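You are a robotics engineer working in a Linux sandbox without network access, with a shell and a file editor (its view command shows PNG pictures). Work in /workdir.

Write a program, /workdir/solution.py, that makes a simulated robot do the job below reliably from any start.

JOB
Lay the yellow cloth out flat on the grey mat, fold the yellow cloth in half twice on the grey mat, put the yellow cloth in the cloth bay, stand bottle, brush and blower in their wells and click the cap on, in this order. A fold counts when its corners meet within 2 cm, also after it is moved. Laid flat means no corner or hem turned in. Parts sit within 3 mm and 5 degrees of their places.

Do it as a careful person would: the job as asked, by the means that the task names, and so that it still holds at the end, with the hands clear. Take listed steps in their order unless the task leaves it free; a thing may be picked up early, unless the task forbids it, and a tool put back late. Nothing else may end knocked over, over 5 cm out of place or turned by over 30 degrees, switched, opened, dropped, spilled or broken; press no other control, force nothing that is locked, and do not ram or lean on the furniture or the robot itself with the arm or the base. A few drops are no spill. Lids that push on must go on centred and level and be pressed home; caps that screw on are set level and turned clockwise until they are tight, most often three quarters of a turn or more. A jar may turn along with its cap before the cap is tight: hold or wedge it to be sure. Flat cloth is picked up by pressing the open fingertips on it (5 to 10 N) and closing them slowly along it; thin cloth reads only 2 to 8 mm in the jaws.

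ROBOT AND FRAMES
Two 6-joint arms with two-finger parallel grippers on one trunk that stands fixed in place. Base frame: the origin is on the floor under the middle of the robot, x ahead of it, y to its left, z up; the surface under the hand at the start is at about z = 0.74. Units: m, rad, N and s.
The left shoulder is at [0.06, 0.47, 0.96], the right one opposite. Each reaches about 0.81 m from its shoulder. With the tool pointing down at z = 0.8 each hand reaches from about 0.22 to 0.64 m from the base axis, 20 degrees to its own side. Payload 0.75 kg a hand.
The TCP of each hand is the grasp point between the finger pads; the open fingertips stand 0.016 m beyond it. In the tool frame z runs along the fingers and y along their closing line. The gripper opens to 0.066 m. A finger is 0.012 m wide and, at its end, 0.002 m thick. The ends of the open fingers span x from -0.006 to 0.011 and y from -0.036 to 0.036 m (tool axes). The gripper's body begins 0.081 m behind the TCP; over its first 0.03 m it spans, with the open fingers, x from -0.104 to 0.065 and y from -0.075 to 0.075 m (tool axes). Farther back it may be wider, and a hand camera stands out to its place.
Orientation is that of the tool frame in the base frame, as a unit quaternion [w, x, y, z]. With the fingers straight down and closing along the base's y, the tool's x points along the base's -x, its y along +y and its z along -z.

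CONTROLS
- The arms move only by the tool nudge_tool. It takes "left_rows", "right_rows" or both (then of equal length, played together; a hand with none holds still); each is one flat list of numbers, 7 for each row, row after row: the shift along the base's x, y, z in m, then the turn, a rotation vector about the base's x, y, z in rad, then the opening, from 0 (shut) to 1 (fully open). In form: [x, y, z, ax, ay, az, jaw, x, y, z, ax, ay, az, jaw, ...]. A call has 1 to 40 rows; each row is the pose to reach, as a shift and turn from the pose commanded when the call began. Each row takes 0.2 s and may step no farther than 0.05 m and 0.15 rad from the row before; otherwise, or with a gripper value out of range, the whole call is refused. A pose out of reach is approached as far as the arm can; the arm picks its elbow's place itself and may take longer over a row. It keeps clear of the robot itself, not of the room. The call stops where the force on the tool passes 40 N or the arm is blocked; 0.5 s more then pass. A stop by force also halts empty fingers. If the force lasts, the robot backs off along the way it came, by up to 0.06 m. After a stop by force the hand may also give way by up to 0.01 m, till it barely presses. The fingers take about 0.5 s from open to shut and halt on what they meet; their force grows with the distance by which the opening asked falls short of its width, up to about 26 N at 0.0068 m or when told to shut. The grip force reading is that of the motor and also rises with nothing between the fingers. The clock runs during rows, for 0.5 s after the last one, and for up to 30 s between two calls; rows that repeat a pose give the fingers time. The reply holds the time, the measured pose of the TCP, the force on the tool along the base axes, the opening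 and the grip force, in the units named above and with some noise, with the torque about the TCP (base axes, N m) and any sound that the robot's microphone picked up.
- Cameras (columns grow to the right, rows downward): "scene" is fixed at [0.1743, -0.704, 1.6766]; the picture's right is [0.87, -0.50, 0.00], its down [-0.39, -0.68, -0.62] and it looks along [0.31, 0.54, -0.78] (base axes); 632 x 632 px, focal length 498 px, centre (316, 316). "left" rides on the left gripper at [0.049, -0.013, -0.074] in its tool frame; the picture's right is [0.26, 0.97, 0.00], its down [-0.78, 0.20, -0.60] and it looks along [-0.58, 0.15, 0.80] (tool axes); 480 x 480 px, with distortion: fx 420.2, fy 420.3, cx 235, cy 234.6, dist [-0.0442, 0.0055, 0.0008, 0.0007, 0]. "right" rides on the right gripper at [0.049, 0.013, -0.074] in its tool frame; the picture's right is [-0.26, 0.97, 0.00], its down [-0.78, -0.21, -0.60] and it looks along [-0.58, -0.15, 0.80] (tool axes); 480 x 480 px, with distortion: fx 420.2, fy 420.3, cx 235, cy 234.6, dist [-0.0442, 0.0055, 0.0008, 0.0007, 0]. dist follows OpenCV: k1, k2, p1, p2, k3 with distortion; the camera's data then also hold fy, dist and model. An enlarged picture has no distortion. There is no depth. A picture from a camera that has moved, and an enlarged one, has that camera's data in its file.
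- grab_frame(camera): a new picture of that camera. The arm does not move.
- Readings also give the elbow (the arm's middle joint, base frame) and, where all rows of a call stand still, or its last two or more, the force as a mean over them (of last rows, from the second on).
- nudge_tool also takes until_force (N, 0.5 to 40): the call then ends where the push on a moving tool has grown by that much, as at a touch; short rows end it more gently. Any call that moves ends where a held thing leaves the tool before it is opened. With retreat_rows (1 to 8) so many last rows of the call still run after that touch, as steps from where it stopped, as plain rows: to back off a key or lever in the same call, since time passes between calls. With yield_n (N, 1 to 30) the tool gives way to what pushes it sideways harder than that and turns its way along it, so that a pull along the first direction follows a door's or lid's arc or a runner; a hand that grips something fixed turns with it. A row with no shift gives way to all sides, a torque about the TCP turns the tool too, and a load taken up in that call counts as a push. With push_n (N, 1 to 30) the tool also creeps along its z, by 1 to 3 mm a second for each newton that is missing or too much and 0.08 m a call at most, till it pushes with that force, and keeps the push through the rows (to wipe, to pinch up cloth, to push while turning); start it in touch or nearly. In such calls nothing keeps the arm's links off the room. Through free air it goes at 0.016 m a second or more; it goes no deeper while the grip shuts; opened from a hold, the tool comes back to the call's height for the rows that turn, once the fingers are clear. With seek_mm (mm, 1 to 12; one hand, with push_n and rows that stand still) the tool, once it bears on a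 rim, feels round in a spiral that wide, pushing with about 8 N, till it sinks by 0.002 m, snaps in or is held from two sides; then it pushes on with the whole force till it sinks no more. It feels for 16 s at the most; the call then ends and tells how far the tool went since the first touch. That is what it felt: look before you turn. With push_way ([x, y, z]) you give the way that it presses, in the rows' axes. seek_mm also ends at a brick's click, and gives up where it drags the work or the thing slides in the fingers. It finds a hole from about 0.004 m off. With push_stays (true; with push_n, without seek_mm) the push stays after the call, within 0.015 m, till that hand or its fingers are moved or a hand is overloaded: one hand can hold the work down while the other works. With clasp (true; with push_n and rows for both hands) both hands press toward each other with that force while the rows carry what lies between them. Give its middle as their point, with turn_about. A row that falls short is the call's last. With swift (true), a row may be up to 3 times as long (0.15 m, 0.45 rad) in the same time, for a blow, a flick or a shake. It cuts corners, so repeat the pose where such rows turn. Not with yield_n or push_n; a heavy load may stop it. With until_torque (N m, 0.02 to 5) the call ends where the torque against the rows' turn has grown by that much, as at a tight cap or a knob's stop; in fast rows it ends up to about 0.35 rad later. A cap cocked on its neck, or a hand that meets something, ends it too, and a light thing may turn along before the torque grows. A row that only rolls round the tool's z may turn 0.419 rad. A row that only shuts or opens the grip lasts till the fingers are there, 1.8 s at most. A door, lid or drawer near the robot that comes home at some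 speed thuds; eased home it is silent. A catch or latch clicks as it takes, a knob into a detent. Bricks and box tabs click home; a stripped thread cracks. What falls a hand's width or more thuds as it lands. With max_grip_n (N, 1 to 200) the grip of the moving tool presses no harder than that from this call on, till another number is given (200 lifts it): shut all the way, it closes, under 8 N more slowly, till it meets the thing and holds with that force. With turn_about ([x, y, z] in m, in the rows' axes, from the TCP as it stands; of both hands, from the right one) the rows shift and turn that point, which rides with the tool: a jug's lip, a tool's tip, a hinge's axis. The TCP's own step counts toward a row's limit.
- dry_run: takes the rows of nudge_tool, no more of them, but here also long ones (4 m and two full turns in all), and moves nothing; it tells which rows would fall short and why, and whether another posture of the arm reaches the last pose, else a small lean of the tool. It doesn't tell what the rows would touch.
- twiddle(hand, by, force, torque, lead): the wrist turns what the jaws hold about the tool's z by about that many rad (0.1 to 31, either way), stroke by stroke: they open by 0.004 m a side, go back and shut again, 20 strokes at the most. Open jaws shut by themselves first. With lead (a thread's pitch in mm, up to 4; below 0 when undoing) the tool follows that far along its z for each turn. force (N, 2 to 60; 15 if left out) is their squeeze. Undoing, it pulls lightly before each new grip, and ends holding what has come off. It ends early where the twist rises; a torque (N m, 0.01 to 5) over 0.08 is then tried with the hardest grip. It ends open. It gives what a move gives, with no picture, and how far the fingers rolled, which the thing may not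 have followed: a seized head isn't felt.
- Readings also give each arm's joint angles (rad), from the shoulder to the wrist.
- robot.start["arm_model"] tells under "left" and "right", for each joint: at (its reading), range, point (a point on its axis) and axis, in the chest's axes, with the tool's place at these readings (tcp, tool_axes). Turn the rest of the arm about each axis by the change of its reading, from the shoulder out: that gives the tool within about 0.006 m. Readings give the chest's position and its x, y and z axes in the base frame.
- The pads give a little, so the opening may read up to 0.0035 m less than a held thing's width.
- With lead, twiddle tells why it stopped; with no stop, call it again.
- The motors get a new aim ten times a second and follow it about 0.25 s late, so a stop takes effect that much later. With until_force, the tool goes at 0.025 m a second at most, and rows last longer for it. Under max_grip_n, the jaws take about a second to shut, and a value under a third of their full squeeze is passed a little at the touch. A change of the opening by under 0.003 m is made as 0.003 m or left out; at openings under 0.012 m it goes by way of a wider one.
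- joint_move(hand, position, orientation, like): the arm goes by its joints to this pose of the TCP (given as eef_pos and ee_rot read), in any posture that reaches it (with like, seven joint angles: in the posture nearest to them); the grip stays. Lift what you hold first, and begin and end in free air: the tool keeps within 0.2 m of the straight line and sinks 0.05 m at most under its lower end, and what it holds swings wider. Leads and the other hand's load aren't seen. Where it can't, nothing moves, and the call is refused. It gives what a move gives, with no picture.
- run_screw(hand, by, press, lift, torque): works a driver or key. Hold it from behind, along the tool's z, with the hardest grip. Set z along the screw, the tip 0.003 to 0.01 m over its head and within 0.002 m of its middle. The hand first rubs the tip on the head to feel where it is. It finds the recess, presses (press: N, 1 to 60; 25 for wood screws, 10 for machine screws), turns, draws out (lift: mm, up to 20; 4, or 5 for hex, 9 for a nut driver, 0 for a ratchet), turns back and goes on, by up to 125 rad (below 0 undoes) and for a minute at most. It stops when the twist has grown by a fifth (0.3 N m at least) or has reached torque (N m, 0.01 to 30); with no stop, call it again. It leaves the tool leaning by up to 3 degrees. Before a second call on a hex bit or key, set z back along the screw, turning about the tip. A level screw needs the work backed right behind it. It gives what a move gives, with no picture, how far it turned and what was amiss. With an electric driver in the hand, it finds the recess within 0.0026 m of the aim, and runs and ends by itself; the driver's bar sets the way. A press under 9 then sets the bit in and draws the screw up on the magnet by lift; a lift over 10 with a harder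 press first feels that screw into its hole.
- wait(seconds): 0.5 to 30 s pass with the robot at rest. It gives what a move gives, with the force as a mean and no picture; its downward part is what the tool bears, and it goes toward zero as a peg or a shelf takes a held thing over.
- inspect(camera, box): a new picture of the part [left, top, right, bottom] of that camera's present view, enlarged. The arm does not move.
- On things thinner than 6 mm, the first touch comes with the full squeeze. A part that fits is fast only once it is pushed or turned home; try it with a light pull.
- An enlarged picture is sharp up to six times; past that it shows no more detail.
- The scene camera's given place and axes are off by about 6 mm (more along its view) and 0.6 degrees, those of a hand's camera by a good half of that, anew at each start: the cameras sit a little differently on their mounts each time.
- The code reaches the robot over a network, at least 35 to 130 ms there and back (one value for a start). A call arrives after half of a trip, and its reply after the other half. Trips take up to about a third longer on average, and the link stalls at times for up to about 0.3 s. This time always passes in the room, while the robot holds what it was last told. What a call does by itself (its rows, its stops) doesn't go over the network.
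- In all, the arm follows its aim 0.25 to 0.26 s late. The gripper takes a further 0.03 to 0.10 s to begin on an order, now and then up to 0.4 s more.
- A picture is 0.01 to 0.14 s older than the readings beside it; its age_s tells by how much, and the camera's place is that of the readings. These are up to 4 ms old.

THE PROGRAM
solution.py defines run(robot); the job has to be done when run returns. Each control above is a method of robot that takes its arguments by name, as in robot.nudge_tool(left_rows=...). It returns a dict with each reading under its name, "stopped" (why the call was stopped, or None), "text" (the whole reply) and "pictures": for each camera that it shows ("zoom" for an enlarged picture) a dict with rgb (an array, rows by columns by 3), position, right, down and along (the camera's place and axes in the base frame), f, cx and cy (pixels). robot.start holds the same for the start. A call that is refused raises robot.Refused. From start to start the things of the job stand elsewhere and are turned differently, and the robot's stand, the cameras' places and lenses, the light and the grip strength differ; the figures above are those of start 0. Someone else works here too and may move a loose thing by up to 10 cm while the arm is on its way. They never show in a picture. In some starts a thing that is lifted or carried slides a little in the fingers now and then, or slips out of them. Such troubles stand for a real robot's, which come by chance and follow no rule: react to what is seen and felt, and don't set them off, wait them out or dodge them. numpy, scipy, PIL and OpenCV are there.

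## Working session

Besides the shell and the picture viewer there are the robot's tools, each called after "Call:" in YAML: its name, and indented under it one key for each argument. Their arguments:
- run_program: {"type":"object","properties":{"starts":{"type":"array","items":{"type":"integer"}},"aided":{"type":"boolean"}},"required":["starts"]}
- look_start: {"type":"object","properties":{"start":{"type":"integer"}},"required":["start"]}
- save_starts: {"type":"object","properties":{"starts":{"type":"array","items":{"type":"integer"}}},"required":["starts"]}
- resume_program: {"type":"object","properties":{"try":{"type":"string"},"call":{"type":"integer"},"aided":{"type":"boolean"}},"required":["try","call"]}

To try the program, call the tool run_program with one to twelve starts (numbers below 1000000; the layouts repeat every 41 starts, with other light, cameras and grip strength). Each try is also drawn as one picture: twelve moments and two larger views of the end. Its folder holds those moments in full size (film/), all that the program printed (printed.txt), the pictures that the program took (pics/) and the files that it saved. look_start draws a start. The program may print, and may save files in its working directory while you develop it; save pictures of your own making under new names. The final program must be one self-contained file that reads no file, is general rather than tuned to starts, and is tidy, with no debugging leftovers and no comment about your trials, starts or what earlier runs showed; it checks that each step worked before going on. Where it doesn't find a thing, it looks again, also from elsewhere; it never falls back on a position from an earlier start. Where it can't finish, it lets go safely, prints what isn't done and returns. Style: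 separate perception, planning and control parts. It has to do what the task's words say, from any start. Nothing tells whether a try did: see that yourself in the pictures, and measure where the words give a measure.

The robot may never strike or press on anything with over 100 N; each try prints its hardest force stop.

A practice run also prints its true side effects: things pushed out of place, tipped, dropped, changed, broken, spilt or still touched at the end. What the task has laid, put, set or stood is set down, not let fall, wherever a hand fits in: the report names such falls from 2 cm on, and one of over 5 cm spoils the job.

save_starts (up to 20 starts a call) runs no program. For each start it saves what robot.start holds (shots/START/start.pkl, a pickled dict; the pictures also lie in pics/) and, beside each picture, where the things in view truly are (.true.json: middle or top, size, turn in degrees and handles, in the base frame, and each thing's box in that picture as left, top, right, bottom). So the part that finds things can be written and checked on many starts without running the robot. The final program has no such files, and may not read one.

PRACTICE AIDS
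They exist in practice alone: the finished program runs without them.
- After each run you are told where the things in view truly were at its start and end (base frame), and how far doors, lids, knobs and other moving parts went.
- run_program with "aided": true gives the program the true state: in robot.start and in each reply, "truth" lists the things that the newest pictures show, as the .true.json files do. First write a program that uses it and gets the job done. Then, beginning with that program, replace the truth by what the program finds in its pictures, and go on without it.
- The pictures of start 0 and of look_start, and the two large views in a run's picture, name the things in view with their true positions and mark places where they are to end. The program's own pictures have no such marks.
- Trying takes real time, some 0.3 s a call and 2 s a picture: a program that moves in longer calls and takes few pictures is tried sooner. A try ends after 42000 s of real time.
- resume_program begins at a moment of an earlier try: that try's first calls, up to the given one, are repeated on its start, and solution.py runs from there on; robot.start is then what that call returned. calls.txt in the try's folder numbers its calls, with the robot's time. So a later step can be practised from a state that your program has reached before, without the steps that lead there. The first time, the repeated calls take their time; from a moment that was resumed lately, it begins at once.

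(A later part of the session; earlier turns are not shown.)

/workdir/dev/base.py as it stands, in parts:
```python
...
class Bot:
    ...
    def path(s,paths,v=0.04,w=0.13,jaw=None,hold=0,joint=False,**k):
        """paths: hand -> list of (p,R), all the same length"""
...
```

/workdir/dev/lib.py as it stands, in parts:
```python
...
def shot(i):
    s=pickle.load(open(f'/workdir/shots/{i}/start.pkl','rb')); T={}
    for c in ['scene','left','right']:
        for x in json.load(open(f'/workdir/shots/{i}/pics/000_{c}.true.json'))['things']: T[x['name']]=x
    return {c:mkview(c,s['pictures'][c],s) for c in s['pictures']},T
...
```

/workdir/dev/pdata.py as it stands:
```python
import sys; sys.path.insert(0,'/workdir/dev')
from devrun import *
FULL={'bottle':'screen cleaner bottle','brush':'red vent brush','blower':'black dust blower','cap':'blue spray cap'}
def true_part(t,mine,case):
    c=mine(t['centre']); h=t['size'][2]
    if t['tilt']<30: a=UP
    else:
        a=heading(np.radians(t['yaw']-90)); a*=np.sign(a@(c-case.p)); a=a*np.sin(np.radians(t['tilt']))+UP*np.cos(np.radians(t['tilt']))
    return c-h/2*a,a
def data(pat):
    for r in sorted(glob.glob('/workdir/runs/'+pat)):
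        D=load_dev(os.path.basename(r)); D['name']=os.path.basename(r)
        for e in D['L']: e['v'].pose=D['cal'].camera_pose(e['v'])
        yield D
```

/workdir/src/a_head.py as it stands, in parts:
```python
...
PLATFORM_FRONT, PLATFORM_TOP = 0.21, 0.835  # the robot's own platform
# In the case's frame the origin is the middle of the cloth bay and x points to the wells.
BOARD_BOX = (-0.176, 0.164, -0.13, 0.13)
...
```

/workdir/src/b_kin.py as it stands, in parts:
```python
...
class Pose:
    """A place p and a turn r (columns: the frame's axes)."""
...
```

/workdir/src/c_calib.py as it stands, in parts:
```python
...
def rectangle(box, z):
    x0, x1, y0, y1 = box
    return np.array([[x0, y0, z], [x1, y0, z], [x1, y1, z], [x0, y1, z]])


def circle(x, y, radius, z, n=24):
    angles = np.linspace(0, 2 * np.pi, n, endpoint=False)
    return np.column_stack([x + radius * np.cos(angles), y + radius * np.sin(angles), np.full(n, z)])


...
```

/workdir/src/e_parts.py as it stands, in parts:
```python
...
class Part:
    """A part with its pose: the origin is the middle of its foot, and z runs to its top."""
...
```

```bash
cd /workdir; cat src/d_cloth.py; sed -n 30,125p dev/jobs.py
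```

```text
# ======================================================================================================
# Perception: the leaflet and the cloth
# ======================================================================================================
def ground_grid(corner, shape, cell, z):
    return at_height(np.asarray(corner) + cell * np.stack(np.indices(shape), -1), z)


def top_view(view, ground, arms):
    """The colours that a picture has at these points, and where it shows them unhidden by the robot."""
    pixels = view.project(ground)
    clear = view.shows(ground, 2) & (sample(robot_mask(view, arms).astype(np.float32), pixels) < 0.01)
    return sample(view.colours(), pixels), clear


def find_leaflet(views, calibration):
    """The frame at the middle of the leaflet's foot, with x into the leaflet; None if it is not seen."""
    cell, corner, shape = 0.005, np.array([-0.05, -0.6]), (120, 240)
    ground = calibration.mat(ground_grid(corner, shape, cell, TABLE))
    white, seen = np.zeros(shape, np.float32), np.zeros(shape, np.float32)
    for view in views:
        colours, clear = top_view(view, ground, calibration.arm)
        table = table_colour(colours[clear])
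        if table is not None:
            red, blue, light = (colours - table).transpose(2, 0, 1)
            white += clear & (red > 0.1) & (blue < -0.1) & (blue > -0.6) & (light > 0.05)
            seen += clear
    white /= np.maximum(seen, 1)
    local = ground_grid(-cell * np.array([20, 52]), (41, 105), cell, 0.0)
    best = (0.25, None)
    for yaw in np.radians(np.arange(-24, 25, 1.0)):
        x, y = (local @ rot_z(yaw))[..., :2].transpose(2, 0, 1)
        pattern = np.where((x > -0.02) & (x < 0.015) & (np.abs(y) < LEAFLET_HALF + 0.03), -1.0, 0.0)
        pattern[(x > 0) & (x < 0.015) & (np.abs(y) < LEAFLET_HALF)] = 1
        scores = cv2.matchTemplate(white, pattern.astype(np.float32), cv2.TM_CCORR) / (pattern > 0).sum()
        if scores.max() > best[0]:
            index = np.array(np.unravel_index(scores.argmax(), scores.shape))
            best = (scores.max(), calibration.mat @ Pose(at_height(corner + cell * (index + [20, 52]), 0.0), rot_z(yaw)))
    return best[1]


class Tip:
    """A point where the cloth's outline turns sharply; `angles` are taken over 12, 30 and 70 mm of the outline."""

    def __init__(self, index, point, out, angles):
        self.index, self.point, self.out, self.angles = index, point, out, angles
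        near, middle, far = np.degrees(angles)
        self.square = near < 125 and abs(middle - 90) < 22 and far > 65
        sharp = np.clip((150 - near) / 45, 0.1, 1)
        self.score = sharp * np.clip((135 - middle) / 35, 0.05, 1) * np.clip((150 - far) / 50, 0.2, 1)


class Outline:
    """The cloth's outline on a level plane: what is yellow in every picture that shows it."""
    CELL, CORNER, SHAPE = 0.002, np.array([0.17, -0.75]), (360, 720)

    def __init__(self, views, calibration, z=TABLE + 0.002):
        ground = ground_grid(self.CORNER, self.SHAPE, self.CELL, z)
        on_table = calibration.mat.inv()(ground)[..., 0] > -MAT_HALF - 0.018
        seen, cloth, vivid = np.zeros(self.SHAPE, bool), on_table, np.zeros(self.SHAPE, bool)
        for view in views:
            colours, clear = top_view(view, ground, calibration.arm)
            red, blue = colours[..., 0], colours[..., 1]
            yellow = (blue < -0.36) & (red > -0.08) & (red < 0.45)
            seen, cloth, vivid = seen | clear, cloth & (yellow | ~clear), vivid | (clear & yellow & (blue < -0.7))
        labels, count = ndimage.label(ndimage.binary_closing(cloth & seen))
        sizes = ndimage.sum(vivid, labels, np.arange(1, count + 1))
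        self.found = count > 0 and sizes.max() > 25
        if not self.found:
            return
        self.mask = ndimage.binary_fill_holes(labels == sizes.argmax() + 1)
        self.area = self.mask.sum() * self.CELL ** 2
        self.centre = ground[self.mask].mean(0)
        contours = cv2.findContours(self.mask.astype(np.uint8), cv2.RETR_EXTERNAL, cv2.CHAIN_APPROX_NONE)[0]
        cells = max(contours, key=len)[:, 0, ::-1]
        rim = ndimage.gaussian_filter1d(cells.astype(float), 0.8, axis=0, mode="wrap")
        lengths = np.r_[0, np.cumsum(norm(np.diff(np.vstack([rim, rim[:1]]), axis=0)))]
        rim = resample(np.vstack([rim, rim[:1]]), np.interp(np.arange(0, lengths[-1], 1.0), lengths, np.arange(len(lengths))))
        self.known = ~ndimage.binary_dilation(~seen, iterations=3)[tuple(np.round(rim).astype(int).T)]
        self.points = at_height(self.CORNER + self.CELL * rim, TABLE)
        self.angles = [self.inner_angles(reach) for reach in (0.012, 0.03, 0.07)]
        self.tips = self.find_tips()

    def inner_angles(self, reach):
        steps = int(round(reach / self.CELL))
        back, on = (unit(np.roll(self.points, s, 0) - self.points) for s in (steps, -steps))
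        return np.arctan2(np.cross(on, back)[:, 2], (on * back).sum(1)) % (2 * np.pi), back, on

    def tip_at(self, index):
        _, back, on = self.angles[1]
        return Tip(index, self.points[index], -unit(back[index] + on[index]), [angles[0][index] for angles in self.angles])

    def find_tips(self):
        near, middle, _ = (angles[0] for angles in self.angles)
        turn = near + 0.5 * middle
        clear = ndimage.minimum_filter1d(self.known, 7, mode="wrap")
        peaks = (turn == ndimage.minimum_filter1d(turn, 17, mode="wrap")) & (near < 2.55) & (middle < 2.6) & clear
        return [self.tip_at(index) for index in np.flatnonzero(peaks)]

    def tip_near(self, point):
        """The best tip near a point, or else the nearest place on the outline."""
        near = [tip for tip in self.tips if norm(tip.point - at_height(point, TABLE)) < 0.04]
        return max(near, key=lambda tip: tip.score) if near else self.tip_at(norm(self.points - point).argmin())

    def gaps(self):
        """The middle of each stretch of the outline that no picture showed, the longest first."""
        labels, count = ndimage.label(~self.known)
        stretches = sorted((self.points[labels == k + 1] for k in range(count)), key=len, reverse=True)
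        return [stretch.mean(0) for stretch in stretches if len(stretch) > 4]

    def between(self, a, b):
        """The outline from tip a to tip b, counter-clockwise."""
        return np.roll(self.points, -a.index, 0)[:(b.index - a.index) % len(self.points) + 1]


class Sheet:
    """Four straight edges fitted to an outline. Corners: near right, far right, far left, near left."""

    def __init__(self, outline):
        points = outline.points[outline.known]
        box = at_height(cv2.boxPoints(cv2.minAreaRect(points[:, :2].astype(np.float32))), TABLE)
        corners = box[np.argsort([bearing(corner - box.mean(0)) for corner in box])]
        for _ in range(3):
            starts, ways = corners, unit(np.roll(corners, -1, 0) - corners)
            offsets = np.einsum("nkj,kj->nk", points[:, None] - starts, np.cross(ways, UP))
            owner, lines = np.abs(offsets).argmin(1), []
            for k in range(4):
                side = points[owner == k] if (owner == k).sum() > 5 else np.roll(corners, -k, 0)[:2]
                vx, vy, x, y = cv2.fitLine((side[:, :2] * 1000).astype(np.float32), cv2.DIST_HUBER, 1.5, 0.01, 0.001)[:, 0]
                lines.append(np.cross([x / 1000, y / 1000, 1], [vx, vy, 0]))
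            meetings = np.cross(np.roll(lines, 1, 0), lines)
            if np.abs(meetings[:, 2]).min() > 0.5:
                corners = at_height(meetings[:, :2] / meetings[:, 2:], TABLE)
        self.corners, self.centre = corners, corners.mean(0)
        self.sides = norm(np.roll(corners, -1, 0) - corners)  # right, far, left, near
        self.across = unit(corners[2] + corners[3] - corners[0] - corners[1])
        self.ahead = np.cross(self.across, UP)
        self.ragged = np.abs(offsets).min(1).max()  # the outline's largest departure from the edges
        self.blunt = np.array([norm(points - corner).min() for corner in corners])  # what each corner lacks

    def size_error(self, deep, wide):
        return np.abs(self.sides - [deep, wide, deep, wide]).max()


class Square:
    """The square that the whole cloth would cover, laid along as much of the outline as it can be."""

    def __init__(self, outline, trusted=np.zeros(3)):
        """The edge that faces the direction `trusted` is preferred."""
        points, best = outline.points[outline.known] - outline.centre, (-np.inf,)
        middles = np.arange(-0.08, 0.08, 0.001)
        for yaw in np.radians(np.arange(-45, 45, 1.0)):
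            axes, support, middle = rot_z(yaw).T[:2], 0.0, outline.centre
            for axis in axes:
                along = points @ axis - middles[:, None]
                beyond = np.abs(along) - CLOTH_SIDE / 2 + 0.002
                scores = (np.exp(-(beyond / 0.005) ** 2) * (1 + 0.3 * np.sign(along) * (axis @ trusted))
                          - np.clip(beyond / 0.008 - 1, 0, 1)).sum(1)
                support, middle = support + scores.max(), middle + middles[scores.argmax()] * axis
            best = max(best, (support, yaw, middle), key=lambda option: option[0])
        self.support = best[0] * outline.CELL / (4 * CLOTH_SIDE)  # the share of its rim that the outline follows
        self.pose = Pose(at_height(best[2], TABLE), rot_z(best[1]))
        self.corners = self.pose(CLOTH_SIDE / 2 * np.array([[-1, -1, 0], [1, -1, 0], [1, 1, 0], [-1, 1, 0]]))
        self.rim = np.linspace(self.corners, np.roll(self.corners, -1, 0), 16, endpoint=False).transpose(1, 0, 2).reshape(-1, 3)
        self.lack = norm(self.rim[:, None] - outline.points).min(1)  # how far each place on the rim is from the cloth
def any_hand(point,facing,opening):
    o=[(b[0],hand,b[1]) for hand in HANDS for b in [level_hold(hand,point,facing,opening)] if b]
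    return min(o,key=lambda x:x[0])[1:]
def mirror(v,way): return v-2*(v@way)*way
def finger_side(hold,way): return np.sign(hold.pose.r[:,1]@way)
def jaw_slide(plans,rows,still=1,rise=0.):
    """plans: hand -> (way to the finger that stays, last jaw, added lean at the end)"""
    T={};J={}
    for hand,(way,last,lean) in plans.items():
        s=Hold.of(hand,rig.tool(hand)); side=finger_side(s,way); j0=max(rig.jaw[hand],rig.opening[hand]/JAW_SPAN)
        pivot=s.tip+side*j0*JAW_SPAN/2*s.pose.r[:,1]; T[hand]=[]; J[hand]=[]
        for t in np.minimum(1,np.arange(1,rows+still+1)/rows):
            h=s.at(s.tip,s.lean+t*lean); J[hand].append(j0+t*(last-j0))
            h=h.at(pivot+t*t*rise*UP-side*max(J[hand][-1]*JAW_SPAN,.003)/2*h.pose.r[:,1]); T[hand].append(rig.arm(hand).joints(h.pose,rig.joints[hand]))
        T[hand]=np.array(T[hand])
    return rig.play(T,J)
def drag2(points,goals,push=4.):
    S={h:plan_stroke(rig.room,h,at_height(points[h],TABLE),at_height(goals[h],TABLE)) for h in points}
    w.approach({h:s[0] for h,s in S.items()},{h:0. for h in S}); w.stroke(S,push)
def strip_state():
    o=w.outline(distance=.38); sh=Sheet(o); K=d.cloth()[0]; far=np.argsort(-(K@sh.ahead))[:2]; near=np.argsort(K@sh.ahead)[:2]
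    far=far[np.argsort(K[far,2])]; near=near[np.argsort(K[near,2])]
    def show(what):
        K=d.cloth()[0]; m=K[near].mean(0)*[1,1,0]+[0,0,TABLE]; R=np.array([sh.ahead,sh.across,UP]).T
        d.P(what,'far',r3((K[far]-m)@R),'near',r3((K[near]-m)@R),'at',r3(m[:2]),'max',max(misses(K)),[rig.opening[h] for h in HANDS])
    return sh,far,near,show
def both_look(): [rig.look(h) for h in HANDS]

def clamp(tip,az,lean,rel): return Hold(tip,az+rel,lean*heading(az))
def face(hand,edge,inward,way,by,z,opening,beta,lean=.8):
    """parameters of a clamp whose lower fingertip is `by` inside the edge"""
    a=np.cos(beta)*inward-np.sin(beta)*way; up=np.cos(lean)*a+np.sin(lean)*UP
    return at_height(edge+by*inward,TABLE+z)+up*(opening/2+.002),bearing(a),lean,np.sign(np.cross(inward,way)[2])*np.pi/2
def scoop(hand,edge,inward,way,opening=.03,depth=.012,sink=.003,beta=.15,lean=.8,come=True,before=.016,skim=.001):
    H=lambda by,z=0.: clamp(*face(hand,edge,inward,way,by,z,opening,beta,lean)); jaw=opening/JAW_SPAN
    if come: rig.travel({hand:rig.arm(hand).joints(H(-.025,.035).pose)},hold=1,jaws={hand:jaw})
    rig.glide({hand:[H(-before,.012).pose]},.08); rig.glide({hand:[H(-before,-sink).pose]},.04)
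    z=rig.tip(hand)[2]-H(0).tip[2]; d.P(' touched at',r3(z),r3(rig.force[hand]/1000))
    if z<-sink+.0015: rig.glide({hand:[H(-before,z-sink).pose]},.04); z=rig.tip(hand)[2]-H(0).tip[2]; d.P(' touched at',r3(z),r3(rig.force[hand]/1000))
    rig.glide({hand:[H(-before+.003,z+skim).pose]},.03); d.P(' skim',r3(H(-before+.003,z+skim).tip-rig.tip(hand)),r3(rig.force[hand]/1000)); rig.look(hand); d.zoom(edge,.06)
    rig.glide({hand:[H(depth/2,z+skim).pose]},.03); rig.look(hand); d.zoom(edge,.06)
    d.P(' half',hand,'short by',r3(H(depth/2,z+skim).tip-rig.tip(hand)),r3(rig.force[hand]/1000))
    rig.glide({hand:[H(depth,z+skim).pose]},.03); rig.look(hand); d.zoom(edge,.06)
    d.P(' scoop',hand,'short by',r3(H(depth,z+skim).tip-rig.tip(hand)),r3(rig.force[hand]/1000))
    jaw_slide({hand:(-inward,0.,LEVEL)},4,2,rise=.003); w.held[hand]=0.; rig.look(hand); d.zoom(edge,.06)
def flip_poses(A,B,n=16,more=.3,apex=.5,power=1.3):
    """A, B: clamp parameters"""
    P=[]
    for t in np.arange(1,n+1)/n:
        a=np.pi*t; s=.5-.5*np.sign(np.cos(a))*abs(np.cos(a))**(2/power); z=abs(np.sin(a))**(2/power)
        r=.5+.5*np.sign(2*t-1)*abs(2*t-1)**1.3
        P.append(clamp(A[0]+s*(B[0]-A[0])+(apex*z*norm(B[0]-A[0])+.006*np.sin(a))*UP,A[1]+s*wrap(B[1]-A[1]),A[2]+t*(B[2]-A[2])+more*z,A[3]+r*(B[3]-A[3])).pose)
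    return P
def plan_flip(room,hand,q,A,tip,inward,way,beta0,**kw):
    arm=room.calibration.arm[hand]
    for c,beta,lean,short in sorted((abs(b-beta0)+.5*abs(l-.85)+.8*s,b,l,s) for b in np.arange(-.1,.65,.1) for l in (.75,.85,.95) for s in np.arange(0,.75,.1)):
        B=(tip,bearing(np.cos(beta)*inward+np.sin(beta)*way),lean,A[3]+np.sign(A[3])*(np.pi-short)); end=clamp(*B).pose
        qe=arm.joints(end)
        if qe is None or abs(qe[5])>2.85 or arm.joints(end.shifted(.012*unit(at_height(end.p-SHOULDER[hand],0)))) is None: continue
        P=flip_poses(A,B,**kw); path=straight_path(arm,q,P)
        if path is not None and min(room.clearance(hand,x,.003) for x in path[::2])>0.: return P,B,(round(beta,2),lean,round(short,2)),path
    return None
def facefold(sh,C,T,show,width=.05,gather=.014,inset=.04,push=6.,beta=.15,opening=.03,depth=.012,high=.012,stop=None,**kw):
    """C: moving corners by hand, T(): targets"""
    way=sh.ahead; inward={'left':-sh.across,'right':sh.across}
    tail={'left':width/2+.004,'right':.02}; E={h:at_height(C[h]+tail[h]*way,TABLE) for h in HANDS}
    helper=Hold(E['left']+inset*inward['left'],bearing(sh.across),.45*sh.across)
    hover=clamp(*face('left',E['left'],inward['left'],way,-.025,.035,opening,beta)).pose
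    rig.travel({'left':rig.arm('left').joints(hover),'right':rig.arm('right').joints(hover_over(helper))},hold=1,jaws={'left':opening/JAW_SPAN,'right':width/JAW_SPAN})
    w.touch({'right':helper},{'right':width/JAW_SPAN},push); show('pressed')
    rig.grip({'right':(width-gather)/JAW_SPAN},3); show('arched'); rig.look('right')
    scoop('left',E['left'],inward['left'],way,opening,depth,beta=beta,come=False); show('scooped')
    rig.shift({'right':[.006*UP]},.03); rig.grip({'right':width/JAW_SPAN}); rig.withdraw(['right']); 
    rig.shift({'left':[.008*UP]},.03); show('lifted'); rig.look('left')
    if stop=='left': return
    scoop('right',E['right'],inward['right'],way,.024,depth+.003,beta=beta); show('both')
    turn_over(sh,T,show,tail,beta,depth,high,**kw)
def params(h):
    H=Hold.of(h,rig.tool(h)); return (H.tip,bearing(H.lean),norm(H.lean),wrap(H.facing-bearing(H.lean)))
def turn_over(sh,T,show,tail,beta=.15,depth={'left':.012,'right':.02},high=.02,pull=LEVEL,wide=.02,cut=13,**kw):
    way=sh.ahead; inward={'left':-sh.across,'right':sh.across}
    rig.glide({h:[rig.tool(h).shifted(.008*UP),rig.tool(h).shifted(pull+.008*UP)] for h in HANDS},.05); show('pulled')
    def goal(h): return at_height(T()[h]-tail[h]*way+depth[h]*inward[h],TABLE+high)
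    plans={h:plan_flip(rig.room,h,rig.joints[h],params(h),goal(h),inward[h],way,beta,**kw) for h in HANDS}
    d.P('ends',[p and [float(x) for x in p[2]] for p in plans.values()])
    rig.glide({h:p[0][:8] for h,p in plans.items()},.1); show('top'); d.zoom(rig.tip('left')-.06*UP-.06*LEFTWARD,.17)
    rig.glide({h:p[0][8:cut] for h,p in plans.items()},.1); show('late'); both_look(); d.zoom(rig.tip('left')-.06*LEFTWARD-.04*UP,.17)
    fix={h:goal(h)-p[1][0] for h,p in plans.items()}
    rig.glide({h:[x.shifted(fix[h]) for x in p[0][cut:]] for h,p in plans.items()},.06); rig.settle({h:p[0][-1].shifted(fix[h]) for h,p in plans.items()},.002,2); show('down'); both_look(); d.zoom(rig.tip('left')-.06*AHEAD-.06*LEFTWARD,.17)
    w.held={}; jaw_slide({h:(-inward[h],wide/JAW_SPAN,LEVEL) for h in HANDS},3,1); show('opened')
    rig.shift({h:[-.035*heading(p[1][1])+.006*UP] for h,p in plans.items()},.04); show('out'); both_look(); rig.withdraw(HANDS,.04)
```

```bash
cd /workdir/dev; cat > /tmp/lay.py <<'E'
import sys; sys.path.insert(0,'/workdir/dev')
from pdata import *
import matplotlib
E
cat > t_lay.py <<'E'
from pdata import *
img=np.full((900,1100,3),255,np.uint8)
P=lambda x,y:(int(550-y*1500),int(450-x*1500))
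for b in (BOARD_BOX,CASE_BOX,BLOCK_BOX,(-.188,.212,.15,.55)): cv2.rectangle(img,P(b[0],b[2]),P(b[1],b[3]),(0,0,0),1)
col={'bottle':(0,150,150),'brush':(255,0,0),'blower':(0,0,0),'cap':(0,80,255)}
for i in range(41):
    V,T=shot(i); bay=np.r_[T['cloth bay']['top'][:2],0]
    for n,f in FULL.items():
        if f not in T: print(i,'no',n); continue
        t=T[f]; foot,a=true_part(t,lambda p:np.array(p)-bay,Pose([0,0,0],np.eye(3))); top=foot+a*t['size'][2]
        if t['tilt']<30: cv2.circle(img,P(*foot[:2]),int(Part(n,Pose(foot,np.eye(3))).radius*1500),col[n],1)
        else: cv2.line(img,P(*foot[:2]),P(*top[:2]),col[n],2); cv2.circle(img,P(*foot[:2]),3,col[n],-1)
        cv2.putText(img,str(i),P(*top[:2]),0,.35,col[n])
cv2.imwrite('/tmp/lay.png',img[...,::-1])
E
python t_lay.py
```

```text
11 no cap
```

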